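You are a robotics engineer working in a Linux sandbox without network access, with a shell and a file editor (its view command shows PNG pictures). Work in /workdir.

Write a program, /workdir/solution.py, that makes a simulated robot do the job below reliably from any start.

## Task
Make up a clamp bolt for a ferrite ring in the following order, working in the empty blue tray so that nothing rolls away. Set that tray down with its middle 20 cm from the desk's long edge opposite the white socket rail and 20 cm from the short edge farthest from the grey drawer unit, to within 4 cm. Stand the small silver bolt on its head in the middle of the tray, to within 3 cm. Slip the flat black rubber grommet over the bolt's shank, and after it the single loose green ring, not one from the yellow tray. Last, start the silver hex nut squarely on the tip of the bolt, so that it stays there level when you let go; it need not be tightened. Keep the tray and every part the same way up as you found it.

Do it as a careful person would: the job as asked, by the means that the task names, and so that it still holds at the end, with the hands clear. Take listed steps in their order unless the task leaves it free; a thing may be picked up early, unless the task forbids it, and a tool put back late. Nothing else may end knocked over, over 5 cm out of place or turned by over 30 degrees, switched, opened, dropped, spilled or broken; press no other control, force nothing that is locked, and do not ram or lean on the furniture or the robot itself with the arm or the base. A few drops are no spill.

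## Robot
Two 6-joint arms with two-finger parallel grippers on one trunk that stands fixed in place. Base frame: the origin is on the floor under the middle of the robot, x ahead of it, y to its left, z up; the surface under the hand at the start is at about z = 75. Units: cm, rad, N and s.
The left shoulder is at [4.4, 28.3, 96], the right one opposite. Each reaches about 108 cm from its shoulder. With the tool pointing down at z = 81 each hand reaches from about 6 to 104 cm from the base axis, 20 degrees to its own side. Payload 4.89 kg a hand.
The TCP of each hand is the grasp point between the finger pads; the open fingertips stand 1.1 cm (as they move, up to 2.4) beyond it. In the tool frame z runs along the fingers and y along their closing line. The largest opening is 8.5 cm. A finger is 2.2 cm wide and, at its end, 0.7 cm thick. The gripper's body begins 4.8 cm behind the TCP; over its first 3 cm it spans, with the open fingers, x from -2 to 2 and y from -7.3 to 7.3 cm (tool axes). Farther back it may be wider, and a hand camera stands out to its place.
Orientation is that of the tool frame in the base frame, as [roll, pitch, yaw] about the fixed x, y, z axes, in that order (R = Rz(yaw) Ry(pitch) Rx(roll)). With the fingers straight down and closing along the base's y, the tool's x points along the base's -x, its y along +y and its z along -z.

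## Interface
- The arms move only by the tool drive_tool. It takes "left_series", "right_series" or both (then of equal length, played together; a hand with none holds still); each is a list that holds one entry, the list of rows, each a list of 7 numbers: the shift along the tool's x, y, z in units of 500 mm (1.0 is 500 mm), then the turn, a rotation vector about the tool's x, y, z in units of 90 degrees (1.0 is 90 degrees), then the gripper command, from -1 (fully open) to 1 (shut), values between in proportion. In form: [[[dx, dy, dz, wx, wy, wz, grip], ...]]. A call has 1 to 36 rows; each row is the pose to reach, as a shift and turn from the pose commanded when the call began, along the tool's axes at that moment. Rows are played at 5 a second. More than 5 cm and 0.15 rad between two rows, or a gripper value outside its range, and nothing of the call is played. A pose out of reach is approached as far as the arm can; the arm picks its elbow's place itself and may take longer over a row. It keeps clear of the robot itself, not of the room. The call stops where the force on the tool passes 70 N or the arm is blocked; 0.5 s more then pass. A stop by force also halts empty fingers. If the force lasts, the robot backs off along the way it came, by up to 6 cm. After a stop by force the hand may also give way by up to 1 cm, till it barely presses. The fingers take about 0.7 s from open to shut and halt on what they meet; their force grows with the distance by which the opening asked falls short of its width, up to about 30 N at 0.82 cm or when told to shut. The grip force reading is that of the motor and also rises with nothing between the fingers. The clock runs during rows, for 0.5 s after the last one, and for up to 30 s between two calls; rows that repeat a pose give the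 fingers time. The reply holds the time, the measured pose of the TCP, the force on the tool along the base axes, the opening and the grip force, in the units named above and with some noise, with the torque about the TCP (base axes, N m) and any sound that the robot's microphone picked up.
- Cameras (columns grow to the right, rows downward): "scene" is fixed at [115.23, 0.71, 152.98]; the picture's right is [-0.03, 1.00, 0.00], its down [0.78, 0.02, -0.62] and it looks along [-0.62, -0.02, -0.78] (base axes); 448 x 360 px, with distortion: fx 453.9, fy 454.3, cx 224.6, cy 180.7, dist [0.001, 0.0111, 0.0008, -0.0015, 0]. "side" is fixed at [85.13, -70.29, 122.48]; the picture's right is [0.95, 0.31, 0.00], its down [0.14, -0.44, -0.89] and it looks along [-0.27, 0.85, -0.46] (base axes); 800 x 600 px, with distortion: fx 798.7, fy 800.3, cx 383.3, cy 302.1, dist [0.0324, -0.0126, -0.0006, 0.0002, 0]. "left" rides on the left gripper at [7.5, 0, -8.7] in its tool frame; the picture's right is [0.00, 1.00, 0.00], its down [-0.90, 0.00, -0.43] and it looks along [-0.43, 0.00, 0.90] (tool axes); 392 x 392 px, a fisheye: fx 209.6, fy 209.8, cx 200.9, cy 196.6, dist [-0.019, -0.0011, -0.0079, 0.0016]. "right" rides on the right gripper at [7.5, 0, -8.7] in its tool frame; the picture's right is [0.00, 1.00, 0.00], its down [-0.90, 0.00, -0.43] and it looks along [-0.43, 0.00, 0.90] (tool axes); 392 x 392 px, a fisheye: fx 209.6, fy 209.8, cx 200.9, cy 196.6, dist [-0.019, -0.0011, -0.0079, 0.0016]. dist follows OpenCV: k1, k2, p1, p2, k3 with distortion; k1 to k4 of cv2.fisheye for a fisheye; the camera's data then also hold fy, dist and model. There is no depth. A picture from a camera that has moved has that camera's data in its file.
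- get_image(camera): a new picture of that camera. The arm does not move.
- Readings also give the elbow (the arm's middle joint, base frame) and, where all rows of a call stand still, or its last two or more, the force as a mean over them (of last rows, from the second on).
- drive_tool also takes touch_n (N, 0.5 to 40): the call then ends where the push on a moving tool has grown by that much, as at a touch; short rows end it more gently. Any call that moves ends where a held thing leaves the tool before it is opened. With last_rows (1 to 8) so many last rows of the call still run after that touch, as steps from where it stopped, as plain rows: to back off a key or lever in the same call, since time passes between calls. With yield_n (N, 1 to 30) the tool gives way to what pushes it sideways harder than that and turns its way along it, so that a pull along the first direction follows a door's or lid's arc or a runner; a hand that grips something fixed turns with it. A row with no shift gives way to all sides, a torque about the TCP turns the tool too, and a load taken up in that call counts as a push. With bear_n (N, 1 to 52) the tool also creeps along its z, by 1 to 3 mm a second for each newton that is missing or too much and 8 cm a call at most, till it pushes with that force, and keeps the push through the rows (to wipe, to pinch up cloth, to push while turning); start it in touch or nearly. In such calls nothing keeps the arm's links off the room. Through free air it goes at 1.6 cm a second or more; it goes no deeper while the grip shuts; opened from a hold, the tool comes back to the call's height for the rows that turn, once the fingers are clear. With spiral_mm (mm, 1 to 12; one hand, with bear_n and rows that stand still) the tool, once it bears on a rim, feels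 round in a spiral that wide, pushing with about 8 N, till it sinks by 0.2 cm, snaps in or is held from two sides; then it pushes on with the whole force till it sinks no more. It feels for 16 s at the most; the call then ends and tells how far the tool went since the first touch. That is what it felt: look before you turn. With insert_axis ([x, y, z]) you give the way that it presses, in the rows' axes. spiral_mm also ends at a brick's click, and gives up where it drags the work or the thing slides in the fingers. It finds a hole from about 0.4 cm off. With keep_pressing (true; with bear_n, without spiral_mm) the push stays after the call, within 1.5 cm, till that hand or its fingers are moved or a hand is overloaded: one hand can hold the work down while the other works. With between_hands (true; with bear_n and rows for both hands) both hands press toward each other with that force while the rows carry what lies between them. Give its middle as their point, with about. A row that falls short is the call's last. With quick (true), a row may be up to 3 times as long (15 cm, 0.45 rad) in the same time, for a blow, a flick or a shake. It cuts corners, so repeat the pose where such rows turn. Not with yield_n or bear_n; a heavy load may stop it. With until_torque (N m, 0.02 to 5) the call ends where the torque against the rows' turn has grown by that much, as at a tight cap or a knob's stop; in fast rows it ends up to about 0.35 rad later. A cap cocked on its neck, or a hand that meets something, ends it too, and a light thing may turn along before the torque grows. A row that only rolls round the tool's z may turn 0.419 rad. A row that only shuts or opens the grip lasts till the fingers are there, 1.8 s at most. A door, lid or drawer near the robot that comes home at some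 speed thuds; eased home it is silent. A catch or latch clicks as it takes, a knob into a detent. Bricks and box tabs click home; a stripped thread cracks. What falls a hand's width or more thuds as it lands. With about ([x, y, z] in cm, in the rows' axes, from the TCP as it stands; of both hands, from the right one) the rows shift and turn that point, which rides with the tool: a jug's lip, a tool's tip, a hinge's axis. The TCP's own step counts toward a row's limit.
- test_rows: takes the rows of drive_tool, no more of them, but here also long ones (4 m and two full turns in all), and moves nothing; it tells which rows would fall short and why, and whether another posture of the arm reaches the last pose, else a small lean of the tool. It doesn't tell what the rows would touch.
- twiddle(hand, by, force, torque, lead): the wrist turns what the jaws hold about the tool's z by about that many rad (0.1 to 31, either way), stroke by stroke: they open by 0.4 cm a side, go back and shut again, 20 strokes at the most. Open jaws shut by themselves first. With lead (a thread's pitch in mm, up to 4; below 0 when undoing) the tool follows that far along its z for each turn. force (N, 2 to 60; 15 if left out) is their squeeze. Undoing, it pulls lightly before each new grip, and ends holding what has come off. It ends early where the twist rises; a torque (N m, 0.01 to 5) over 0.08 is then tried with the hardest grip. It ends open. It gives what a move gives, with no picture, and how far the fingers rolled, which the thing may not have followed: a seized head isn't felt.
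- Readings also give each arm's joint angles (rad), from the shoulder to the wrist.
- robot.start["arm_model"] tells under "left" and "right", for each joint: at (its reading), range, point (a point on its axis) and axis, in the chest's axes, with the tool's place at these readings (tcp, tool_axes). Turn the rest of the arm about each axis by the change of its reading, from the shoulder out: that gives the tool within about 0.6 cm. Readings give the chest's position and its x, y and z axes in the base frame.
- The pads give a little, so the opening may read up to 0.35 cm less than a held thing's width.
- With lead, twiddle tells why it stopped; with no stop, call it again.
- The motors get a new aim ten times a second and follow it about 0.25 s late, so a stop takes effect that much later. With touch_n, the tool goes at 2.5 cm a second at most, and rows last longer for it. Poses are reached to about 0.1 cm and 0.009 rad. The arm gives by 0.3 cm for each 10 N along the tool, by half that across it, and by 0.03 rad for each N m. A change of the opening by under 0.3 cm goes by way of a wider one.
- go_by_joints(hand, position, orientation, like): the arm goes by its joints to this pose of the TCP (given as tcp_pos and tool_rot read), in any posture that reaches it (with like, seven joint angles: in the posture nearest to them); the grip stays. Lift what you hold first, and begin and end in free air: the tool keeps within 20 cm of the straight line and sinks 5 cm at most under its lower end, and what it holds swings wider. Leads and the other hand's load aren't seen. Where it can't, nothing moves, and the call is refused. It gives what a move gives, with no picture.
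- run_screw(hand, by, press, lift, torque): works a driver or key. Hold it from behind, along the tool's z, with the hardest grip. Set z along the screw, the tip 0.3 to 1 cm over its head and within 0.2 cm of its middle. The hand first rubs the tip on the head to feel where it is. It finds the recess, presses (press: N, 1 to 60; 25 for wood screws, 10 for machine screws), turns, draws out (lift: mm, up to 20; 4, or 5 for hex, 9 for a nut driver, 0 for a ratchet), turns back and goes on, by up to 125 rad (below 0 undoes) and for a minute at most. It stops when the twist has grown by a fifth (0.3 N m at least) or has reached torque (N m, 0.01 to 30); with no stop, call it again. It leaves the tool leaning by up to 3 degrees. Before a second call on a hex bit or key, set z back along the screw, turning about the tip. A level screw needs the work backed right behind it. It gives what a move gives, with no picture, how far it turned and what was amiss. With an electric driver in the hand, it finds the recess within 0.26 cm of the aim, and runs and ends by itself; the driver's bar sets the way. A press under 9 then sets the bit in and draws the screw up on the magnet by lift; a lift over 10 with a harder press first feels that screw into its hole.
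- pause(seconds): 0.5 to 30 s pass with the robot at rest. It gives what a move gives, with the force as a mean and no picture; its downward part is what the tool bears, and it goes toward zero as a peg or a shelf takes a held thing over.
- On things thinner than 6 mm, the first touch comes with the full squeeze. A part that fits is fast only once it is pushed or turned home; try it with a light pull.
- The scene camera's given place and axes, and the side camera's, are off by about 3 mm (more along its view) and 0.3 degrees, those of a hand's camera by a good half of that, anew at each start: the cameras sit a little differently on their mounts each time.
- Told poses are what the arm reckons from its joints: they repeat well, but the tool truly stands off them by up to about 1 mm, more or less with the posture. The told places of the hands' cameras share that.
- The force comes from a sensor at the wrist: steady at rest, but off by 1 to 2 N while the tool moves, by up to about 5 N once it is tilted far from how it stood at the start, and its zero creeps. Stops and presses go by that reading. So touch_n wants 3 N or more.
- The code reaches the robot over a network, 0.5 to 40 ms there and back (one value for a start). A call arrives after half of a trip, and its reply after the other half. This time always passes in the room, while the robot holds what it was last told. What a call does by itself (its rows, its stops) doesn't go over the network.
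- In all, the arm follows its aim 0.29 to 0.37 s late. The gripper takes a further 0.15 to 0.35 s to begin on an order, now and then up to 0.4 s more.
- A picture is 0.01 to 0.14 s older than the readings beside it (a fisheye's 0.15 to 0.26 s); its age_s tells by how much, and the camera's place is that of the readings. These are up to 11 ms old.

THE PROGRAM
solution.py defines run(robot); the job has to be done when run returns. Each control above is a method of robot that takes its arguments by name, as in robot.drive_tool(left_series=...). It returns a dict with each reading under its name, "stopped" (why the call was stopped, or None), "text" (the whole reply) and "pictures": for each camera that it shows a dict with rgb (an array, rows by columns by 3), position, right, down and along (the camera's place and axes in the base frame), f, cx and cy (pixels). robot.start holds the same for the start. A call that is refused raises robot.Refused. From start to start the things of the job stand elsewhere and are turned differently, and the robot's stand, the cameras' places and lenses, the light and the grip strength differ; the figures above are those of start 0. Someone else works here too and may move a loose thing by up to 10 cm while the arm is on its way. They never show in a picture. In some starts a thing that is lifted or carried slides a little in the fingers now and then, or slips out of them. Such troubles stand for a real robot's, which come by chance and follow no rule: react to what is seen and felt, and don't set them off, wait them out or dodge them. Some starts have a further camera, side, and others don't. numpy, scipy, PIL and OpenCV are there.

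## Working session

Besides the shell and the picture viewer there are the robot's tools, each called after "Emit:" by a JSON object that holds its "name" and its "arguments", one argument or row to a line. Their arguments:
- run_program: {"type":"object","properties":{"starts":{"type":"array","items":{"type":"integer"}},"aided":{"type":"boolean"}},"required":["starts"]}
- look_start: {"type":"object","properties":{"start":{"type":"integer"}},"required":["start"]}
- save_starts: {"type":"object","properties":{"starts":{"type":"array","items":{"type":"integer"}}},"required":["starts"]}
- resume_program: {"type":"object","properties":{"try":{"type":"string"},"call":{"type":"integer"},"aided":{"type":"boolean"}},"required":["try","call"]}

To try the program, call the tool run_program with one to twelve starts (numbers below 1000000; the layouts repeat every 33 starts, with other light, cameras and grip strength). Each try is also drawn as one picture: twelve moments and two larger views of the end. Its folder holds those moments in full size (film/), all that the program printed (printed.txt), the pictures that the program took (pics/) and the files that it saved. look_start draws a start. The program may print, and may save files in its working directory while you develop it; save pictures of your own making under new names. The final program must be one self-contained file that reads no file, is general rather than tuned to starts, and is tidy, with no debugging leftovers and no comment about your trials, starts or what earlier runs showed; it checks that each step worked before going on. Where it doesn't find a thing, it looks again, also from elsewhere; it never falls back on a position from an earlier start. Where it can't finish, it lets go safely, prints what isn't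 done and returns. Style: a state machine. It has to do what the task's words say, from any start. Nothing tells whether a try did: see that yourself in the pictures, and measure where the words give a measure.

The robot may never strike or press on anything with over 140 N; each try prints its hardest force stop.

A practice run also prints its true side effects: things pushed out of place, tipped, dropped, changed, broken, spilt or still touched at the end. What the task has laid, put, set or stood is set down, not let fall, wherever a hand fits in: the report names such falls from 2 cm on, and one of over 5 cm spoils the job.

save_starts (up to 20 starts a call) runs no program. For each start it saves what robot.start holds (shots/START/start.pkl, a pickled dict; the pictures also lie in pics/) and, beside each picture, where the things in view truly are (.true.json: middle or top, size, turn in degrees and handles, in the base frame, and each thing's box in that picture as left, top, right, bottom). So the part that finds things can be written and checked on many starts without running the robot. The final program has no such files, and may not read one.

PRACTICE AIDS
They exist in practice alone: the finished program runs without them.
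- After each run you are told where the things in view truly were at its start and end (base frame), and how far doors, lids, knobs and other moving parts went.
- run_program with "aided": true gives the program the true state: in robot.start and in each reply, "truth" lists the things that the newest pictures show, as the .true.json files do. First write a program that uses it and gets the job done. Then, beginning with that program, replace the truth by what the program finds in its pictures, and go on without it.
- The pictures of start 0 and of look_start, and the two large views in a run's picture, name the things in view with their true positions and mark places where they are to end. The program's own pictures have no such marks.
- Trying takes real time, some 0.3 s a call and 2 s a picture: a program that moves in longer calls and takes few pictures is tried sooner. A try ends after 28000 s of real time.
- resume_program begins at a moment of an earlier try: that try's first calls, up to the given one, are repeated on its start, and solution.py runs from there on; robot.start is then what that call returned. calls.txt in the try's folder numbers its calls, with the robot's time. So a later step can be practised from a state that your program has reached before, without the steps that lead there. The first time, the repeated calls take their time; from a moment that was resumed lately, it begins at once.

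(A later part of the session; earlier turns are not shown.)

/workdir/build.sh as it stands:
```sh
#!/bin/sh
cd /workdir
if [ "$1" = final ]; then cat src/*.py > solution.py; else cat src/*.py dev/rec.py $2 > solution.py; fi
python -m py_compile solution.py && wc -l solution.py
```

Emit:
{"name": "run_program", "arguments": {
  "starts": [5,9,225,383],
  "aided": true
}}

```text
start 5: the program ran to its end; ended at 1051 s after 383 calls; force stops 0; side effects: none; picture: runs/036_start5/film.png
truly, at the start (base frame, cm): blue board tray middle [60.2, 8.6, 76.1], turned 125.0 degrees; desk top top [120.2, 21.2, 75.0], turned -135.0 degrees; M6 bolt middle [76.6, -20.9, 76.0], turned -93.0 degrees; blue board tray top [60.2, 8.6, 75.2], turned 125.0 degrees; rubber grommet middle [92.8, 24.9, 75.2], turned 77.0 degrees; green ferrite ring middle [89.0, -0.9, 75.5], turned 124.0 degrees; M6 nut middle [69.7, -33.4, 75.2], turned -73.0 degrees; gate transformer board middle [83.8, -44.4, 76.4], turned 40.0 degrees; blue plug middle [83.3, -48.8, 76.0], turned -131.0 degrees; green plug middle [83.6, -35.4, 75.3], turned -98.0 degrees; yellow plug middle [83.4, -48.9, 75.3], turned 48.0 degrees; transformer wire middle [85.6, -39.5, 75.3]; transformer wire middle [85.9, -39.5, 75.3]; pulse rate knob middle [86.5, -49.9, 76.2], turned to 0.0 degrees (shut 0.0, open 270.0); driver dust cap middle [88.3, -37.3, 75.8], turned -43.0 degrees; pulse width knob middle [87.6, -51.0, 76.2], turned to 0.0 degrees (shut 0.0, open 270.0)
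truly, at the end (base frame, cm): blue board tray middle [60.2, 8.6, 76.1], turned 125.0 degrees; desk top top [120.2, 21.2, 75.0], turned -135.0 degrees; M6 bolt middle [76.6, -20.9, 76.0], turned -93.0 degrees; blue board tray top [60.2, 8.6, 75.2], turned 125.0 degrees; rubber grommet middle [92.8, 24.9, 75.2], turned 77.0 degrees; green ferrite ring middle [89.0, -0.9, 75.5], turned 124.0 degrees; M6 nut middle [65.7, -9.1, 75.2], turned -102.0 degrees; brass spacer middle [87.0, -6.3, 75.5], turned -135.0 degrees; green plug middle [83.6, -35.4, 75.3], turned -98.0 degrees; driver dust cap middle [88.3, -37.3, 75.8], turned -43.0 degrees; transformer wire middle [85.6, -39.5, 75.3]; driver board middle [90.8, -35.0, 76.0], turned 47.0 degrees; transformer wire middle [85.9, -39.5, 75.3]; gate transformer board middle [83.8, -44.4, 76.4], turned 40.0 degrees; number 4 gate lead middle [99.9, -23.5, 75.2]; supply lead plug middle [98.0, 3.1, 75.3], turned -135.0 degrees
truly, parts that move: pulse rate knob turns from 0 (shut) to 270 (open) degrees: 0 at the start, 0 to 0 on the way, 0 at the end; pulse width knob turns from 0 (shut) to 270 (open) degrees: 0 at the start, 0 to 0 on the way, 0 at the end; bench supply voltage knob turns from 0 (shut) to 270 (open) degrees: 0 at the start, 0 to 0 on the way, 0 at the end
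48 carries; 10:n s0.6 h1.25 at25/25 (-2.5,0.1) T0 | 25:n s0.25 h2.7 at8/28 (-5.3,0.0) T0 | 32:n s0.6 h2.7 at0/30 (0.0,0.1) T0 | 35:n s0.6 h2.7 at0/24 (0.1,0.1) T0 | 37:n s0.25 h2.7 at22/22 (0.2,0.1) T0 | 38:n s0.6 h1.25 at8/22 (-5.4,-0.1) T0 | 42:n s0.6 h1.25 at18/26 (-5.2,0.0) T0 | 47:n s0.6 h2.7 at11/20 (-5.3,0.0) T0

start 9: the program ran to its end; ended at 999 s after 384 calls; force stops 0; side effects: none; picture: runs/036_start9/film.png
truly, at the start (base frame, cm): blue board tray middle [65.1, 2.9, 76.1], turned -176.0 degrees; desk top top [113.1, 21.2, 75.0], turned -135.0 degrees; M6 bolt middle [72.9, -17.2, 76.0], turned -139.0 degrees; blue board tray top [65.1, 2.9, 75.2], turned -176.0 degrees; rubber grommet middle [92.8, -12.2, 75.2], turned -36.0 degrees; green ferrite ring middle [92.2, -18.1, 75.5], turned -119.0 degrees; M6 nut middle [61.4, -24.0, 75.2], turned 86.0 degrees; gate transformer board middle [76.8, -44.4, 76.4], turned 40.0 degrees; green plug middle [76.5, -35.4, 75.3], turned -98.0 degrees; transformer wire middle [78.5, -39.5, 75.3]; transformer wire middle [78.8, -39.5, 75.3]; red pulse box middle [82.5, -49.2, 76.1], turned 45.0 degrees; driver board middle [83.8, -35.0, 76.0], turned 47.0 degrees; overcurrent sense lead middle [82.8, -52.6, 75.5]; feedback sense lead middle [82.7, -53.0, 75.5]; power bridge board middle [88.3, -40.6, 77.8], turned 45.0 degrees
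truly, at the end (base frame, cm): blue board tray middle [65.1, 2.9, 76.1], turned -176.0 degrees; desk top top [113.1, 21.2, 75.0], turned -135.0 degrees; M6 bolt middle [72.9, -17.2, 76.0], turned -139.0 degrees; blue board tray top [65.1, 2.9, 75.2], turned -176.0 degrees; rubber grommet middle [92.8, -12.2, 75.2], turned -36.0 degrees; green ferrite ring middle [92.2, -18.1, 75.5], turned -119.0 degrees; M6 nut middle [51.7, -6.9, 75.2], turned -175.0 degrees; brass spacer middle [78.3, -8.0, 75.5], turned -135.0 degrees; green plug middle [76.5, -35.4, 75.3], turned -98.0 degrees; supply lead plug middle [90.9, 3.1, 75.3], turned -135.0 degrees; driver board middle [83.8, -35.0, 76.0], turned 47.0 degrees; transformer wire middle [78.5, -39.5, 75.3]; transformer wire middle [78.8, -39.5, 75.3]; 4A gate lead plug middle [88.0, -31.8, 75.3], turned -155.0 degrees; driver power lead middle [92.9, -23.3, 75.2]; number 4 gate lead middle [92.8, -23.5, 75.2]
truly, parts that move: bench supply voltage knob turns from 0 (shut) to 270 (open) degrees: 0 at the start, 0 to 0 on the way, 0 at the end; pulse rate knob turns from 0 (shut) to 270 (open) degrees: 0 at the start, 0 to 0 on the way, 0 at the end
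48 carries; 2:n s0.6 h1.25 at7/19 (-5.3,0.0) T0 | 8:n s0.6 h2.7 at25/25 (0.0,0.0) T0 | 9:n s0.25 h2.7 at0/22 (0.1,0.0) T0 | 27:n s0.6 h2.7 at22/22 (-0.2,0.1) T0 | 30:n s0.6 h1.25 at11/26 (-5.2,0.1) T0 | 31:n s0.6 h2.7 at25/25 (-2.5,0.0) T0 | 34:n s0.6 h1.25 at26/26 (-0.0,-0.0) T0 | 36:n s0.6 h2.7 at7/22 (-5.4,0.2) T0 | 44:n s0.6 h2.7 at24/24 (-0.0,-0.1) T0

start 225: the program ran to its end; ended at 1121 s after 391 calls; force stops 0; side effects: none; picture: runs/036_start225/film.png
truly, at the start (base frame, cm): blue board tray middle [70.8, -0.4, 76.1], turned -42.0 degrees; M6 bolt middle [86.4, -16.4, 76.0], turned -128.0 degrees; blue board tray top [70.8, -0.4, 75.2], turned -42.0 degrees; rubber grommet middle [75.3, 28.6, 75.2], turned 52.0 degrees; green ferrite ring middle [84.9, -9.8, 75.5], turned -12.0 degrees; M6 nut middle [58.5, -19.9, 75.2], turned -74.0 degrees; green plug middle [83.6, -35.4, 75.3], turned -98.0 degrees; transformer wire middle [85.6, -39.5, 75.3]; transformer wire middle [85.9, -39.5, 75.3]; driver dust cap middle [88.3, -37.3, 75.8], turned -43.0 degrees; gate transformer board middle [83.8, -44.4, 76.4], turned 40.0 degrees; driver board middle [90.8, -35.0, 76.0], turned 47.0 degrees; brass spacer middle [87.8, -5.6, 75.5], turned -135.0 degrees; 4A gate lead plug middle [95.1, -31.8, 75.3], turned -155.0 degrees; 3A gate lead plug middle [96.4, -32.3, 75.3], turned -178.0 degrees; power bridge board middle [95.4, -40.6, 77.8], turned 45.0 degrees
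truly, at the end (base frame, cm): blue board tray middle [70.8, -0.4, 76.1], turned -42.0 degrees; M6 bolt middle [86.4, -16.4, 76.0], turned -128.0 degrees; blue board tray top [70.8, -0.4, 75.2], turned -42.0 degrees; rubber grommet middle [75.3, 28.6, 75.2], turned 52.0 degrees; green ferrite ring middle [84.9, -9.8, 75.5], turned -12.0 degrees; M6 nut middle [63.6, -12.4, 75.2], turned 179.0 degrees; brass spacer middle [87.8, -5.6, 75.5], turned -135.0 degrees; green plug middle [83.6, -35.4, 75.3], turned -98.0 degrees; driver board middle [90.8, -35.0, 76.0], turned 47.0 degrees; transformer wire middle [85.6, -39.5, 75.3]; driver dust cap middle [88.3, -37.3, 75.8], turned -43.0 degrees; transformer wire middle [85.9, -39.5, 75.3]; 4A gate lead plug middle [95.1, -31.8, 75.3], turned -155.0 degrees; supply lead plug middle [98.0, 3.1, 75.3], turned -135.0 degrees; gate transformer board middle [83.8, -44.4, 76.4], turned 40.0 degrees; driver power lead middle [99.9, -23.3, 75.2]
truly, parts that move: pulse rate knob turns from 0 (shut) to 270 (open) degrees: 0 at the start, 0 to 0 on the way, 0 at the end
48 carries; 2:n s0.6 h1.25 at12/21 (-5.4,0.1) T0 | 4:n s0.6 h2.7 at29/29 (-0.7,-0.0) T0 | 11:n s0.6 h2.7 at20/20 (-2.9,-0.0) T0 | 16:n s0.6 h2.7 at21/22 (-6.1,-0.1) T0 | 23:n s0.6 h2.7 at19/23 (-5.3,0.0) T0 | 30:n s0.6 h1.25 at19/21 (-5.5,0.0) T0 | 31:n s0.6 h2.7 at10/23 (-5.0,0.0) T0

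start 383: the program ran to its end; ended at 1030 s after 393 calls; force stops 0; side effects: none; picture: runs/036_start383/film.png
truly, at the start (base frame, cm): blue board tray middle [86.6, 30.9, 76.1], turned 63.0 degrees; desk top top [120.2, 21.2, 75.0], turned -135.0 degrees; M6 bolt middle [63.3, 10.4, 76.0], turned 95.0 degrees; blue board tray top [86.6, 30.9, 75.2], turned 63.0 degrees; rubber grommet middle [96.0, 20.2, 75.2], turned 135.0 degrees; green ferrite ring middle [76.9, 5.7, 75.5], turned -100.0 degrees; M6 nut middle [88.9, -29.9, 75.2], turned -83.0 degrees; green plug middle [83.6, -35.4, 75.3], turned -98.0 degrees; brass spacer middle [83.8, -9.5, 75.5], turned -135.0 degrees
truly, at the end (base frame, cm): blue board tray middle [86.6, 30.9, 76.1], turned 63.0 degrees; desk top top [120.2, 21.2, 75.0], turned -135.0 degrees; M6 bolt middle [63.3, 10.4, 76.0], turned 95.0 degrees; blue board tray top [86.6, 30.9, 75.2], turned 63.0 degrees; rubber grommet middle [96.0, 20.2, 75.2], turned 135.0 degrees; green ferrite ring middle [76.9, 5.7, 75.5], turned -100.0 degrees; M6 nut middle [68.8, -24.7, 75.2], turned -44.0 degrees; green plug middle [83.6, -35.4, 75.3], turned -98.0 degrees; brass spacer middle [83.8, -9.5, 75.5], turned -135.0 degrees; transformer wire middle [85.6, -39.5, 75.3]; transformer wire middle [85.9, -39.5, 75.3]; driver board middle [90.8, -35.0, 76.0], turned 47.0 degrees; gate transformer board middle [83.8, -44.4, 76.4], turned 40.0 degrees; 4A gate lead plug middle [95.1, -31.8, 75.3], turned -155.0 degrees; 3A gate lead plug middle [96.4, -32.3, 75.3], turned -178.0 degrees; 2A gate lead plug middle [98.0, -31.1, 75.3], turned 7.0 degrees
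truly, parts that move: bench supply voltage knob turns from 0 (shut) to 270 (open) degrees: 0 at the start, 0 to 0 on the way, 0 at the end
48 carries; 4:n s0.6 h2.7 at20/21 (-5.2,0.2) T0 | 11:n s0.6 h2.7 at28/30 (-5.3,0.0) T0 | 20:n s0.6 h2.7 at13/27 (-1.5,0.5) T0 | 21:n s0.25 h2.7 at14/20 (-5.4,-0.2) T0 | 22:n s0.6 h1.25 at6/23 (-1.1,-0.1) T0 | 30:n s0.6 h1.25 at23/24 (-5.4,-0.1) T0 | 39:n s0.6 h2.7 at18/18 (-3.6,0.4) T0 | 40:n s0.6 h2.7 at13/21 (-5.2,0.0) T0
```

```bash
cd /workdir; ./build.sh dev
```

```text
1470 solution.py
```

Emit:
{"name": "run_program", "arguments": {
  "starts": [314,390,413,439,443,450,466,472],
  "aided": true
}}

```text
start 314: the program ran to its end; ended at 766 s after 281 calls; force stops 0; side effects: none; picture: runs/037_start314/film.png
truly, at the start (base frame, cm): blue board tray middle [105.8, 30.4, 76.1], turned 41.0 degrees; desk top top [127.3, 21.2, 75.0], turned -135.0 degrees; M6 bolt middle [105.6, -9.3, 76.0], turned -50.0 degrees; blue board tray top [105.8, 30.4, 75.2], turned 41.0 degrees; rubber grommet middle [84.3, 14.9, 75.2], turned -16.0 degrees; green ferrite ring middle [89.6, 1.2, 75.5], turned -73.0 degrees; M6 nut middle [75.4, -35.1, 75.2], turned -16.0 degrees; green plug middle [90.6, -35.4, 75.3], turned -98.0 degrees
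truly, at the end (base frame, cm): blue board tray middle [70.9, -7.7, 76.1], turned -28.0 degrees; desk top top [127.3, 21.2, 75.0], turned -135.0 degrees; M6 bolt middle [70.5, -8.1, 76.2], turned -120.0 degrees; blue board tray top [70.9, -7.7, 75.2], turned -28.0 degrees; rubber grommet middle [70.5, -8.1, 75.9], turned -31.0 degrees; green ferrite ring middle [70.6, -8.1, 76.6], turned -103.0 degrees; M6 nut middle [70.5, -8.1, 77.5], turned -40.0 degrees
truly, parts that move: bench supply voltage knob turns from 0 (shut) to 270 (open) degrees: 0 at the start, 0 to 0 on the way, 0 at the end; bench supply current limit knob turns from 0 (shut) to 270 (open) degrees: 135 at the start, 135 to 135 on the way, 135 at the end; bench supply power button slides from 0 (shut) to 2 (open) mm: -0 at the start, -0 to -0 on the way, -0 at the end; pulse rate knob turns from 0 (shut) to 270 (open) degrees: 0 at the start, 0 to 0 on the way, 0 at the end; pulse width knob turns from 0 (shut) to 270 (open) degrees: 0 at the start, 0 to 0 on the way, 0 at the end; kit tester function knob turns from 0 (shut) to 270 (open) degrees: 0 at the start, 0 to 0 on the way, 0 at the end
SLIDE [65 202s] SLIDE bolt [-0.14  0.11 -0.19] tilt 1 w 0.56
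b(70.5,-8.1,76.2) g(70.5,-8.1,75.9) n(70.5,-8.1,77.5) r(70.6,-8.1,76.6) t(70.9,-7.7,76.1) calls 281 pics 59 cpu 50

start 390: the program ran to its end; ended at 825 s after 322 calls; force stops 0; side effects: none; picture: runs/037_start390/film.png
truly, at the start (base frame, cm): blue board tray middle [70.8, -0.4, 76.1], turned -42.0 degrees; M6 bolt middle [86.4, -16.4, 76.0], turned -128.0 degrees; blue board tray top [70.8, -0.4, 75.2], turned -42.0 degrees; rubber grommet middle [75.3, 28.6, 75.2], turned 52.0 degrees; green ferrite ring middle [84.9, -9.8, 75.5], turned -12.0 degrees; M6 nut middle [58.5, -19.9, 75.2], turned -74.0 degrees; green plug middle [83.6, -35.4, 75.3], turned -98.0 degrees; transformer wire middle [85.6, -39.5, 75.3]; transformer wire middle [85.9, -39.5, 75.3]; driver dust cap middle [88.3, -37.3, 75.8], turned -43.0 degrees; driver board middle [90.8, -35.0, 76.0], turned 47.0 degrees; gate transformer board middle [83.8, -44.4, 76.4], turned 40.0 degrees; brass spacer middle [87.8, -5.6, 75.5], turned -135.0 degrees; 4A gate lead plug middle [95.1, -31.8, 75.3], turned -155.0 degrees; blue plug middle [83.3, -48.8, 76.0], turned -131.0 degrees; 3A gate lead plug middle [96.4, -32.3, 75.3], turned -178.0 degrees
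truly, at the end (base frame, cm): blue board tray middle [62.9, -6.5, 76.1], turned -42.0 degrees; desk top top [120.2, 21.2, 75.0], turned -135.0 degrees; M6 bolt middle [62.9, -6.1, 76.2], turned -117.0 degrees; blue board tray top [62.9, -6.5, 75.2], turned -42.0 degrees; rubber grommet middle [62.9, -6.1, 75.9], turned 32.0 degrees; green ferrite ring middle [62.9, -6.1, 76.6], turned -12.0 degrees; M6 nut middle [62.9, -6.1, 77.5], turned 30.0 degrees; blue plug middle [83.3, -48.8, 76.0], turned -131.0 degrees
truly, parts that move: bench supply voltage knob turns from 0 (shut) to 270 (open) degrees: 0 at the start, 0 to 0 on the way, 0 at the end; bench supply current limit knob turns from 0 (shut) to 270 (open) degrees: 135 at the start, 135 to 135 on the way, 135 at the end; bench supply power button slides from 0 (shut) to 2 (open) mm: -0 at the start, -0 to -0 on the way, -0 at the end; kit tester function knob turns from 0 (shut) to 270 (open) degrees: 0 at the start, 0 to 0 on the way, 0 at the end; pulse box power button slides from 0 (shut) to 2 (open) mm: -0 at the start, -0 to -0 on the way, -0 at the end; kit tester power button slides from 0 (shut) to 2 (open) mm: -0 at the start, -0 to -0 on the way, -0 at the end
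b(62.9,-6.1,76.2) g(62.9,-6.1,75.9) n(62.9,-6.1,77.5) r(62.9,-6.1,76.6) t(62.9,-6.5,76.1) calls 322 pics 91 cpu 72

start 413: the program ran to its end; ended at 285 s after 112 calls; force stops 0; side effects: none; picture: runs/037_start413/film.png
truly, at the start (base frame, cm): blue board tray middle [105.8, 30.4, 76.1], turned 41.0 degrees; desk top top [127.3, 21.2, 75.0], turned -135.0 degrees; M6 bolt middle [105.6, -9.3, 76.0], turned -50.0 degrees; blue board tray top [105.8, 30.4, 75.2], turned 41.0 degrees; rubber grommet middle [84.3, 14.9, 75.2], turned -16.0 degrees; green ferrite ring middle [89.6, 1.2, 75.5], turned -73.0 degrees; M6 nut middle [75.4, -35.1, 75.2], turned -16.0 degrees; green plug middle [90.6, -35.4, 75.3], turned -98.0 degrees; gate transformer board middle [90.9, -44.4, 76.4], turned 40.0 degrees; transformer wire middle [92.7, -39.5, 75.3]; transformer wire middle [93.0, -39.4, 75.3]; blue plug middle [90.3, -48.8, 76.0], turned -131.0 degrees; driver dust cap middle [95.3, -37.3, 75.8], turned -43.0 degrees; yellow plug middle [90.4, -48.9, 75.3], turned 48.0 degrees; pulse rate knob middle [93.5, -49.9, 76.2], turned to 0.0 degrees (shut 0.0, open 270.0); driver board middle [97.9, -35.0, 76.0], turned 47.0 degrees
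truly, at the end (base frame, cm): blue board tray middle [70.7, -7.6, 76.1], turned -28.0 degrees; desk top top [127.3, 21.2, 75.0], turned -135.0 degrees; M6 bolt middle [105.6, -9.3, 76.0], turned -50.0 degrees; blue board tray top [70.7, -7.6, 75.2], turned -28.0 degrees; rubber grommet middle [84.3, 14.9, 75.2], turned -16.0 degrees; green ferrite ring middle [89.6, 1.2, 75.5], turned -73.0 degrees; M6 nut middle [75.4, -35.1, 75.2], turned -16.0 degrees
truly, parts that move: pulse rate knob turns from 0 (shut) to 270 (open) degrees: 0 at the start, 0 to 0 on the way, 0 at the end; bench supply voltage knob turns from 0 (shut) to 270 (open) degrees: 0 at the start, 0 to 0 on the way, 0 at the end; bench supply current limit knob turns from 0 (shut) to 270 (open) degrees: 135 at the start, 135 to 135 on the way, 135 at the end; bench supply power button slides from 0 (shut) to 2 (open) mm: -0 at the start, -0 to -0 on the way, -0 at the end; kit tester function knob turns from 0 (shut) to 270 (open) degrees: 0 at the start, 0 to 0 on the way, 0 at the end; pulse width knob turns from 0 (shut) to 270 (open) degrees: 0 at the start, 0 to 0 on the way, 0 at the end
[49] STAND_BOLT: no hand can get at it
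[55] STAND_BOLT: no hand can get at it
[62] STAND_BOLT: no hand can get at it
[68] STAND_BOLT: no hand can get at it
[75] STAND_BOLT: no hand can get at it
[81] STAND_BOLT: no hand can get at it
[88] STAND_BOLT: no hand can get at it
[94] STAND_BOLT: no hand can get at it
[100] STAND_BOLT: no hand can get at it
[107] STAND_BOLT: no hand can get at it
[111] Giving up at STAND_BOLT.
[112] Not done: bolt, grommet, ring, nut
b(105.6,-9.3,76.0) g(84.3,14.9,75.2) n(75.4,-35.1,75.2) r(89.6,1.2,75.5) t(70.7,-7.6,76.1) calls 112 pics 36 cpu 29

start 439: the program ran to its end; ended at 656 s after 247 calls; force stops 0; side effects: none; picture: runs/037_start439/film.png
truly, at the start (base frame, cm): blue board tray middle [84.3, 20.8, 76.1], turned 86.0 degrees; desk top top [120.2, 21.2, 75.0], turned -135.0 degrees; M6 bolt middle [94.7, 3.1, 76.0], turned -45.0 degrees; blue board tray top [84.3, 20.8, 75.2], turned 86.0 degrees; rubber grommet middle [94.9, -10.2, 75.2], turned 180.0 degrees; green ferrite ring middle [73.7, 8.6, 75.5], turned -11.0 degrees; M6 nut middle [58.8, -27.5, 75.2], turned -37.0 degrees; green plug middle [83.6, -35.4, 75.3], turned -98.0 degrees; gate transformer board middle [83.8, -44.4, 76.4], turned 40.0 degrees; transformer wire middle [85.6, -39.5, 75.3]; transformer wire middle [85.9, -39.4, 75.3]; blue plug middle [83.3, -48.8, 76.0], turned -131.0 degrees; driver dust cap middle [88.3, -37.3, 75.8], turned -43.0 degrees; pulse rate knob middle [86.5, -49.9, 76.2], turned to 0.0 degrees (shut 0.0, open 270.0); driver board middle [90.9, -35.0, 76.0], turned 47.0 degrees; pulse width knob middle [87.6, -51.0, 76.2], turned to 0.0 degrees (shut 0.0, open 270.0)
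truly, at the end (base frame, cm): blue board tray middle [63.2, -6.7, 76.1], turned -4.0 degrees; desk top top [120.2, 21.2, 75.0], turned -135.0 degrees; M6 bolt middle [63.0, -6.8, 76.2], turned -76.0 degrees; blue board tray top [63.2, -6.7, 75.2], turned -4.0 degrees; rubber grommet middle [63.0, -6.8, 75.9], turned 95.0 degrees; green ferrite ring middle [63.1, -6.8, 76.6], turned -23.0 degrees; M6 nut middle [63.0, -6.8, 77.5], turned 20.0 degrees; blue plug middle [83.3, -48.8, 76.0], turned -131.0 degrees
truly, parts that move: pulse rate knob turns from 0 (shut) to 270 (open) degrees: 0 at the start, 0 to 0 on the way, 0 at the end; pulse width knob turns from 0 (shut) to 270 (open) degrees: 0 at the start, 0 to 0 on the way, 0 at the end; bench supply voltage knob turns from 0 (shut) to 270 (open) degrees: 0 at the start, 0 to 0 on the way, 0 at the end; bench supply current limit knob turns from 0 (shut) to 270 (open) degrees: 135 at the start, 135 to 135 on the way, 135 at the end; bench supply power button slides from 0 (shut) to 2 (open) mm: -0 at the start, -0 to -0 on the way, -0 at the end; kit tester function knob turns from 0 (shut) to 270 (open) degrees: 0 at the start, 0 to 0 on the way, 0 at the end; yellow-ringed fibre plug's bayonet sleeve turns from 90 (shut) to 0 (open) degrees: 0 at the start, 0 to 0 on the way, 0 at the end
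b(63.0,-6.8,76.2) g(63.0,-6.8,75.9) n(63.0,-6.8,77.5) r(63.1,-6.8,76.6) t(63.2,-6.7,76.1) calls 247 pics 48 cpu 40

start 443: the program ran to its end; ended at 588 s after 216 calls; force stops 0; side effects: none; picture: runs/037_start443/film.png
truly, at the start (base frame, cm): blue board tray middle [99.8, 11.3, 76.1], turned -125.0 degrees; desk top top [123.7, 17.7, 75.0], turned -135.0 degrees; M6 bolt middle [92.8, -18.9, 76.0], turned 101.0 degrees; blue board tray top [99.8, 11.3, 75.2], turned -125.0 degrees; rubber grommet middle [83.4, -2.2, 75.2], turned -103.0 degrees; green ferrite ring middle [88.4, -25.3, 75.5], turned -102.0 degrees; M6 nut middle [79.0, -19.1, 75.2], turned -63.0 degrees; green plug middle [87.1, -38.9, 75.3], turned -98.0 degrees; gate transformer board middle [87.4, -47.9, 76.4], turned 40.0 degrees; transformer wire middle [89.2, -43.1, 75.3]; transformer wire middle [89.4, -43.0, 75.3]; blue plug middle [86.8, -52.3, 76.0], turned -131.0 degrees; driver dust cap middle [91.8, -40.8, 75.8], turned -43.0 degrees; driver board middle [94.4, -38.5, 76.0], turned 47.0 degrees; pulse rate knob middle [90.0, -53.4, 76.2], turned to 0.0 degrees (shut 0.0, open 270.0); pulse width knob middle [91.1, -54.6, 76.2], turned to 0.0 degrees (shut 0.0, open 270.0)
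truly, at the end (base frame, cm): blue board tray middle [67.4, -10.9, 76.1], turned -155.0 degrees; desk top top [123.7, 17.7, 75.0], turned -135.0 degrees; M6 bolt middle [67.4, -10.9, 76.2], turned 120.0 degrees; blue board tray top [67.4, -10.9, 75.2], turned -155.0 degrees; rubber grommet middle [67.4, -10.9, 75.9], turned -145.0 degrees; green ferrite ring middle [67.4, -10.9, 76.6], turned -102.0 degrees; M6 nut middle [67.4, -10.9, 77.5], turned 10.0 degrees
truly, parts that move: pulse rate knob turns from 0 (shut) to 270 (open) degrees: 0 at the start, 0 to 0 on the way, 0 at the end; pulse width knob turns from 0 (shut) to 270 (open) degrees: 0 at the start, 0 to 0 on the way, 0 at the end; bench supply voltage knob turns from 0 (shut) to 270 (open) degrees: 0 at the start, 0 to 0 on the way, 0 at the end; bench supply current limit knob turns from 0 (shut) to 270 (open) degrees: 135 at the start, 135 to 135 on the way, 135 at the end; bench supply power button slides from 0 (shut) to 2 (open) mm: -0 at the start, -0 to -0 on the way, -0 at the end
[35] SET_TRAY: the tray is no longer where it was
b(67.4,-10.9,76.2) g(67.4,-10.9,75.9) n(67.4,-10.9,77.5) r(67.4,-10.9,76.6) t(67.4,-10.9,76.1) calls 216 pics 43 cpu 36

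start 450: the program ran to its end; ended at 982 s after 362 calls; force stops 0; side effects: none; picture: runs/037_start450/film.png
truly, at the start (base frame, cm): blue board tray middle [102.4, 32.5, 76.1], turned 8.0 degrees; desk top top [127.3, 21.2, 75.0], turned -135.0 degrees; M6 bolt middle [91.1, 21.8, 76.0], turned 119.0 degrees; blue board tray top [102.4, 32.5, 75.2], turned 8.0 degrees; rubber grommet middle [95.7, -4.2, 75.2], turned -172.0 degrees; green ferrite ring middle [88.2, -13.0, 75.5], turned 22.0 degrees; M6 nut middle [78.3, -28.8, 75.2], turned 145.0 degrees; green plug middle [90.6, -35.4, 75.3], turned -98.0 degrees
truly, at the end (base frame, cm): blue board tray middle [70.9, -7.2, 76.1], turned -22.0 degrees; desk top top [127.3, 21.2, 75.0], turned -135.0 degrees; M6 bolt middle [70.8, -7.2, 76.2], turned 113.0 degrees; blue board tray top [70.9, -7.2, 75.2], turned -22.0 degrees; rubber grommet middle [70.8, -7.2, 75.9], turned -123.0 degrees; green ferrite ring middle [70.8, -7.3, 76.6], turned 90.0 degrees; M6 nut middle [70.8, -7.2, 77.5], turned 150.0 degrees
truly, parts that move: bench supply voltage knob turns from 0 (shut) to 270 (open) degrees: 0 at the start, 0 to 0 on the way, 0 at the end; bench supply current limit knob turns from 0 (shut) to 270 (open) degrees: 135 at the start, 135 to 135 on the way, 135 at the end; bench supply power button slides from 0 (shut) to 2 (open) mm: -0 at the start, -0 to -0 on the way, -0 at the end; pulse rate knob turns from 0 (shut) to 270 (open) degrees: 0 at the start, 0 to 0 on the way, 0 at the end; pulse width knob turns from 0 (shut) to 270 (open) degrees: 0 at the start, 0 to 0 on the way, 0 at the end
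SLIDE [38 104s] SLIDE tray [0.26 0.02 0.61] tilt 1 w 0.21
[60] STAND_BOLT: the load slipped out of the fingers
[120] STAND_BOLT: the load slipped out of the fingers
[137] STAND_BOLT: the load slipped out of the fingers
[154] STAND_BOLT: the fingers closed on 0.00 cm, not on the fallen bolt
b(70.8,-7.2,76.2) g(70.8,-7.2,75.9) n(70.8,-7.2,77.5) r(70.8,-7.3,76.6) t(70.9,-7.2,76.1) calls 362 pics 77 cpu 63

start 466: the program ran to its end; ended at 729 s after 260 calls; force stops 0; side effects: none; picture: runs/037_start466/film.png
truly, at the start (base frame, cm): blue board tray middle [109.4, 24.3, 76.1], turned -54.0 degrees; desk top top [127.3, 21.2, 75.0], turned -135.0 degrees; M6 bolt middle [94.6, -9.9, 76.0], turned -153.0 degrees; blue board tray top [109.4, 24.3, 75.2], turned -54.0 degrees; rubber grommet middle [98.8, 12.0, 75.2], turned -61.0 degrees; green ferrite ring middle [85.3, 6.4, 75.5], turned -19.0 degrees; M6 nut middle [85.3, -35.9, 75.2], turned 15.0 degrees; green plug middle [90.6, -35.4, 75.3], turned -98.0 degrees
truly, at the end (base frame, cm): blue board tray middle [70.8, -7.5, 76.1], turned -64.0 degrees; desk top top [127.3, 21.2, 75.0], turned -135.0 degrees; M6 bolt middle [71.4, -7.7, 76.2], turned -152.0 degrees; blue board tray top [70.8, -7.5, 75.2], turned -64.0 degrees; rubber grommet middle [71.4, -7.8, 75.9], turned 130.0 degrees; green ferrite ring middle [71.3, -7.7, 76.6], turned 2.0 degrees; M6 nut middle [71.4, -7.7, 77.5], turned -40.0 degrees
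truly, parts that move: bench supply voltage knob turns from 0 (shut) to 270 (open) degrees: 0 at the start, 0 to 0 on the way, 0 at the end; bench supply current limit knob turns from 0 (shut) to 270 (open) degrees: 135 at the start, 135 to 135 on the way, 135 at the end; bench supply power button slides from 0 (shut) to 2 (open) mm: -0 at the start, -0 to -0 on the way, -0 at the end; kit tester function knob turns from 0 (shut) to 270 (open) degrees: 0 at the start, 0 to 0 on the way, 0 at the end; pulse width knob turns from 0 (shut) to 270 (open) degrees: 0 at the start, 0 to 0 on the way, 0 at the end; pulse rate knob turns from 0 (shut) to 270 (open) degrees: 0 at the start, 0 to 0 on the way, 0 at the end
b(71.4,-7.7,76.2) g(71.4,-7.8,75.9) n(71.4,-7.7,77.5) r(71.3,-7.7,76.6) t(70.8,-7.5,76.1) calls 260 pics 50 cpu 40

start 472: the program ran to its end; ended at 936 s after 359 calls; force stops 0; side effects: none; picture: runs/037_start472/film.png
truly, at the start (base frame, cm): blue board tray middle [84.3, 20.8, 76.1], turned 86.0 degrees; desk top top [120.2, 21.2, 75.0], turned -135.0 degrees; M6 bolt middle [94.7, 3.1, 76.0], turned -45.0 degrees; blue board tray top [84.3, 20.8, 75.2], turned 86.0 degrees; rubber grommet middle [94.9, -10.2, 75.2], turned 180.0 degrees; green ferrite ring middle [73.7, 8.6, 75.5], turned -11.0 degrees; M6 nut middle [58.8, -27.5, 75.2], turned -37.0 degrees; green plug middle [83.6, -35.4, 75.3], turned -98.0 degrees; gate transformer board middle [83.8, -44.4, 76.4], turned 40.0 degrees; transformer wire middle [85.6, -39.5, 75.3]; transformer wire middle [85.9, -39.4, 75.3]; driver dust cap middle [88.3, -37.3, 75.8], turned -43.0 degrees; blue plug middle [83.3, -48.8, 76.0], turned -131.0 degrees; driver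 board middle [90.9, -35.0, 76.0], turned 47.0 degrees; pulse rate knob middle [86.5, -49.9, 76.2], turned to 0.0 degrees (shut 0.0, open 270.0); pulse width knob middle [87.6, -51.0, 76.2], turned to 0.0 degrees (shut 0.0, open 270.0)
truly, at the end (base frame, cm): blue board tray middle [63.1, -7.0, 76.1], turned 26.0 degrees; desk top top [120.2, 21.2, 75.0], turned -135.0 degrees; M6 bolt middle [63.1, -6.5, 76.2], turned -76.0 degrees; blue board tray top [63.1, -7.0, 75.2], turned 26.0 degrees; rubber grommet middle [63.1, -6.5, 75.9], turned 125.0 degrees; green ferrite ring middle [63.1, -6.5, 76.6], turned 134.0 degrees; M6 nut middle [63.0, -6.5, 77.5], turned -19.0 degrees; blue plug middle [83.3, -48.8, 76.0], turned -131.0 degrees
truly, parts that move: pulse rate knob turns from 0 (shut) to 270 (open) degrees: 0 at the start, 0 to 0 on the way, 0 at the end; pulse width knob turns from 0 (shut) to 270 (open) degrees: 0 at the start, 0 to 0 on the way, 0 at the end; bench supply voltage knob turns from 0 (shut) to 270 (open) degrees: 0 at the start, 0 to 0 on the way, 0 at the end; bench supply current limit knob turns from 0 (shut) to 270 (open) degrees: 135 at the start, 135 to 135 on the way, 135 at the end; bench supply power button slides from 0 (shut) to 2 (open) mm: -0 at the start, -0 to -0 on the way, -0 at the end; kit tester function knob turns from 0 (shut) to 270 (open) degrees: 0 at the start, 0 to 0 on the way, 0 at the end; yellow-ringed fibre plug's bayonet sleeve turns from 90 (shut) to 0 (open) degrees: 0 at the start, 0 to 0 on the way, 0 at the end
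[39] SET_TRAY: the tray is no longer where it was
[166] ADD_GROMMET: the grommet did not come down onto its seat
SLIDE [259 670s] SLIDE ring [-0.03  0.04 -0.32] tilt 0 w 2.39
[261] ADD_RING: the ring did not come down onto its seat
SLIDE [263 687s] SLIDE ring [ 0.11 -0.04 -0.35] tilt 0 w 2.32
SLIDE [265 698s] SLIDE ring [-0.15  0.02  0.37] tilt 0 w 3.31
b(63.1,-6.5,76.2) g(63.1,-6.5,75.9) n(63.0,-6.5,77.5) r(63.1,-6.5,76.6) t(63.1,-7.0,76.1) calls 359 pics 65 cpu 50
```

```bash
cd /workdir && ls && wc -l src/*.py && cat src/f_arm.py
```

```text
__pycache__
build.sh
dev
lst.py
mont.py
pics
runs
shots
solution.py
src
src_v018
start0
  118 src/a_head.py
   85 src/b_view.py
   53 src/c_spots.py
  270 src/d_match.py
   78 src/e_big.py
  186 src/f_arm.py
  593 src/g_job.py
 1383 total
@dataclass(frozen=True)
class Pose:
    """The fingers point down and close across the heading; a tilt leans them along the heading."""

    pos: np.ndarray
    heading: float
    tilt: float = 0.0

    @property
    def axes(self):
        (c, s), (ct, st) = unit(self.heading), unit(self.tilt)
        return np.array([[-ct * c, -s, st * c], [-ct * s, c, st * s], [-st, 0.0, -ct]])

    def shifted(self, xy=(0.0, 0.0), z=0.0):
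        return replace(self, pos=self.pos + at(xy, z))

    @staticmethod
    def putting(offset, place, heading, tilt=0.0):
        """The pose that puts a point, given in the tool frame, at a place."""
        return Pose(place - Pose(place, heading, tilt).axes @ offset, heading, tilt)

    @staticmethod
    def gripping(xy, z, heading, tilt, opening):
        """The pose that has the fingers around xy with their lowest, rounded, corner at z."""
        radius, side = 0.4, np.clip(tilt / 0.1, -1, 1)
        pose = Pose.putting([0.45 * side, 0, fingertip(opening) - radius], at(xy, z + radius), heading, tilt)
        return pose.shifted(z=(FINGER_HALF - radius - 0.45) * abs(np.sin(tilt)))


def turn_between(axes, other):
    return Rotation.from_matrix(axes.T @ other).as_rotvec()


class Arm:
    """One arm with its gripper and its camera."""

    def __init__(self, robot, name):
        self.robot, self.name = robot, name
        model, chest = robot.start["arm_model"][name], np.array(robot.start["chest position"])
        point, axis = np.array(model["point"]), np.array(model["axis"])
        self.base = chest + point[0]
        self.length = sum(np.linalg.norm(np.cross(point[b] - point[a], axis[1])) for a, b in ((1, 3), (3, 4)))
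        self.sidestep = (point[5] - point[0]) @ axis[1]
        self.link = abs((point[6] - point[5]) @ axis[5])
        self.hand = abs((model["tcp"] - point[5]) @ axis[6])
        self.asked = FULL_OPENING
        self.load = None  # the opening on the thing that is held
        self.bias = np.zeros(3)  # how far off its camera is told to be, in the tool frame
        self.read(robot.start)
        self.camera = self.in_hand(robot.start["pictures"][name]["position"])

    def read(self, reply, place=None, frame=None):
        """The arm scatters about its aim. Rows count from that aim, so pose and frame follow the readings only in part."""
        self.tcp = np.array(reply[f"{self.name}_tcp_pos"], float)
        self.axes = Rotation.from_euler("xyz", reply[f"{self.name}_tool_rot"]).as_matrix()
        self.opening = reply[f"{self.name}_width"]
        if place is None or reply["stopped"] or apart(place, self.tcp) > 0.2:
            place, frame = self.tcp, self.axes
        self.frame = frame = frame @ Rotation.from_rotvec(0.3 * turn_between(frame, self.axes)).as_matrix()
        heading, tilt = np.arctan2(-frame[0, 1], frame[1, 1]), np.arctan2(-frame[2, 0], -frame[2, 2])
        self.pose = Pose(place + 0.3 * (self.tcp - place), heading, tilt)

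    def in_hand(self, point):
        return (point - self.tcp) @ self.axes

    def wrist(self, pose):
        return pose.pos - self.hand * pose.axes[:, 2] - self.base

    def bearing(self, wrist):
        """The heading of the plane in which the arm bends."""
        return np.arctan2(wrist[1], wrist[0]) - np.arcsin(np.clip(self.sidestep / np.hypot(*wrist[:2]), -1, 1))

    def strain(self, pose):
        """How awkward a pose is for this arm: infinite if out of reach."""
        wrist, axes = self.wrist(pose), pose.axes
        c, s = unit(self.bearing(wrist))
        x, y, z = axes[:, 2]
        link = np.array([-z * c, -z * s, x * c + y * s])
        link /= np.linalg.norm(link)
        stretch = apart(wrist, self.link * link + self.sidestep * np.array([-s, c, 0])) / self.length
        roll = abs(np.arctan2(axes[:, 1] @ link, -axes[:, 0] @ link))
        return 0.5 * stretch + 0.03 * roll if 0.3 < stretch < 0.97 and roll < 2.8 else np.inf

    def can_roll(self, poses):
        """Whether the wrist gets from each of these headings to the next by the short way."""
        rolls = [wrap(p.heading - self.bearing(self.wrist(p))) for p in poses]
        return max(np.abs(rolls)) < 2.7 and np.all(np.abs(np.diff(rolls)) < np.pi)

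    def path(self, goal, step):
        """Poses up to the goal. The wrist goes straight and never rolls through its limit."""
        ends = self.pose, goal
        wrists = [self.wrist(p) for p in ends]
        rolls = [wrap(p.heading - self.bearing(w)) for p, w in zip(ends, wrists)]
        turn = abs(rolls[1] + self.bearing(wrists[1]) - rolls[0] - self.bearing(wrists[0]))
        lean = abs(goal.tilt - self.pose.tilt)
        length = apart(*wrists) + self.hand * (lean + turn * max(abs(p.tilt) for p in ends))
        count = int(np.ceil(max(length / step, (np.hypot(turn, lean) + 0.3 * apart(*wrists) / 50) / 0.13, 1)))
        first, last = ([*w[:2], p.pos[2], r, p.tilt] for w, p, r in zip(wrists, ends, rolls))
        poses = []
        for *wrist, z, roll, tilt in np.linspace(first, last, count + 1)[1:]:
            heading = self.bearing(wrist) + roll
            poses.append(Pose(at(self.base[:2] + wrist + self.hand * np.sin(tilt) * unit(heading), z), heading, tilt))
        return poses

    def drive(self, places, frames=None, openings=None, **options):
        """Play these rows in one call; tells why the robot stopped it, if it did."""
        frames = frames or [self.frame] * len(places)
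        openings = [self.asked] * len(places) if openings is None else openings
        self.asked = openings[-1]
        rows = np.array([
            [*(place - self.pose.pos) @ self.frame / 50, *turn_between(self.frame, frame) / (np.pi / 2),
             1 - 2 * opening / FULL_OPENING]
            for place, frame, opening in zip(places, frames, openings)]).tolist()
        try:
            reply = self.robot.drive_tool(**{f"{self.name}_series": [rows]}, **options)
        except self.robot.Refused as refusal:
            raise Setback(f"the move was refused: {refusal}") from refusal
        self.read(reply, places[-1], frames[-1])
        if self.load and (self.opening < self.load - min(0.25, 0.6 * self.load) or "left the tool" in str(reply["stopped"])):
            self.load = None
            raise Setback("the load slipped out of the fingers")
        return reply["stopped"]

    def move(self, goal, step=4.5):
        while True:
            poses = self.path(goal, step)
            rows = poses[:33] + poses[:33][-1:] * 3
            stopped = self.drive([p.pos for p in rows], [p.axes for p in rows])
            if stopped or apart(self.pose.pos, rows[-1].pos) > 1.0:
                raise Setback(f"the {self.name} arm did not get there: {stopped or 'out of reach'}")
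            if len(poses) <= 33:
                return

    def travel(self, goal, opening=FULL_OPENING):
        """Take the empty hand somewhere, well above the things on the desk."""
        if self.pose.pos[2] < CLEAR_Z - 0.3:
            self.move(self.pose.shifted(z=CLEAR_Z + 1 - self.pose.pos[2]))
        self.asked = opening
        if goal.pos[2] < CLEAR_Z - 0.3:
            self.move(goal.shifted(z=CLEAR_Z + 1 - goal.pos[2]))
        self.move(goal)

    def settle(self, goal, offset):
        """Come down to a pose again and again till a point of the load, given in the tool frame, is right in place."""
        for attempt in range(8):
            if attempt:
                self.move(goal.shifted(z=0.3))
            self.move(goal)
            if apart((self.tcp + self.axes @ offset)[:2], (goal.pos + goal.axes @ offset)[:2]) < 0.03:
                return

    def lower(self, z, beyond=0.6):
        """Go slowly straight down to a height, and a little beyond, till something is touched.
        Returns how far above that height the touch was, or None if there was none."""
        height = np.inf
        for _ in range(4):
            depth = self.pose.pos[2] - z + beyond
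            depths = np.linspace(0, depth, int(np.clip(depth / 0.06, 1, 36)) + 1)[1:]
            if not self.drive([self.pose.shifted(z=-d).pos for d in depths], touch_n=4):
                return None
            before, height = height, self.tcp[2] - z
            if height < 0.2 or before - height < 0.1:
                break
        return height

    def close(self, width):
        """Grip a thing of about this width; tells whether that is what the fingers met.
        They close by small steps, as a light part would jump and sit askew if they struck it."""
        steps = np.arange(max(width - 0.6, 0.0), self.asked - 0.3, 0.33)[::-1]
        openings = np.append(np.repeat(steps, 4), [steps[-1]] * 4)[-36:]
        self.drive([self.pose.pos] * len(openings), openings=openings)
        self.load = self.opening if max(width - 0.15, 0.1) < self.opening < width + 0.15 else None
        return self.load is not None

    def release(self, gap=1.0):
        self.asked, self.load = min(self.opening + gap, FULL_OPENING), None
        self.drive([self.pose.pos] * 7)

    def park(self):
        self.travel(Pose(np.array([45.0, 1.25 * self.base[1], DESK_Z + 23]), 0.0))

    def look(self):
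        picture = self.robot.get_image(camera=self.name)["pictures"][self.name]
        return View(picture, self.tcp, self.axes, self.opening, self.bias)
```

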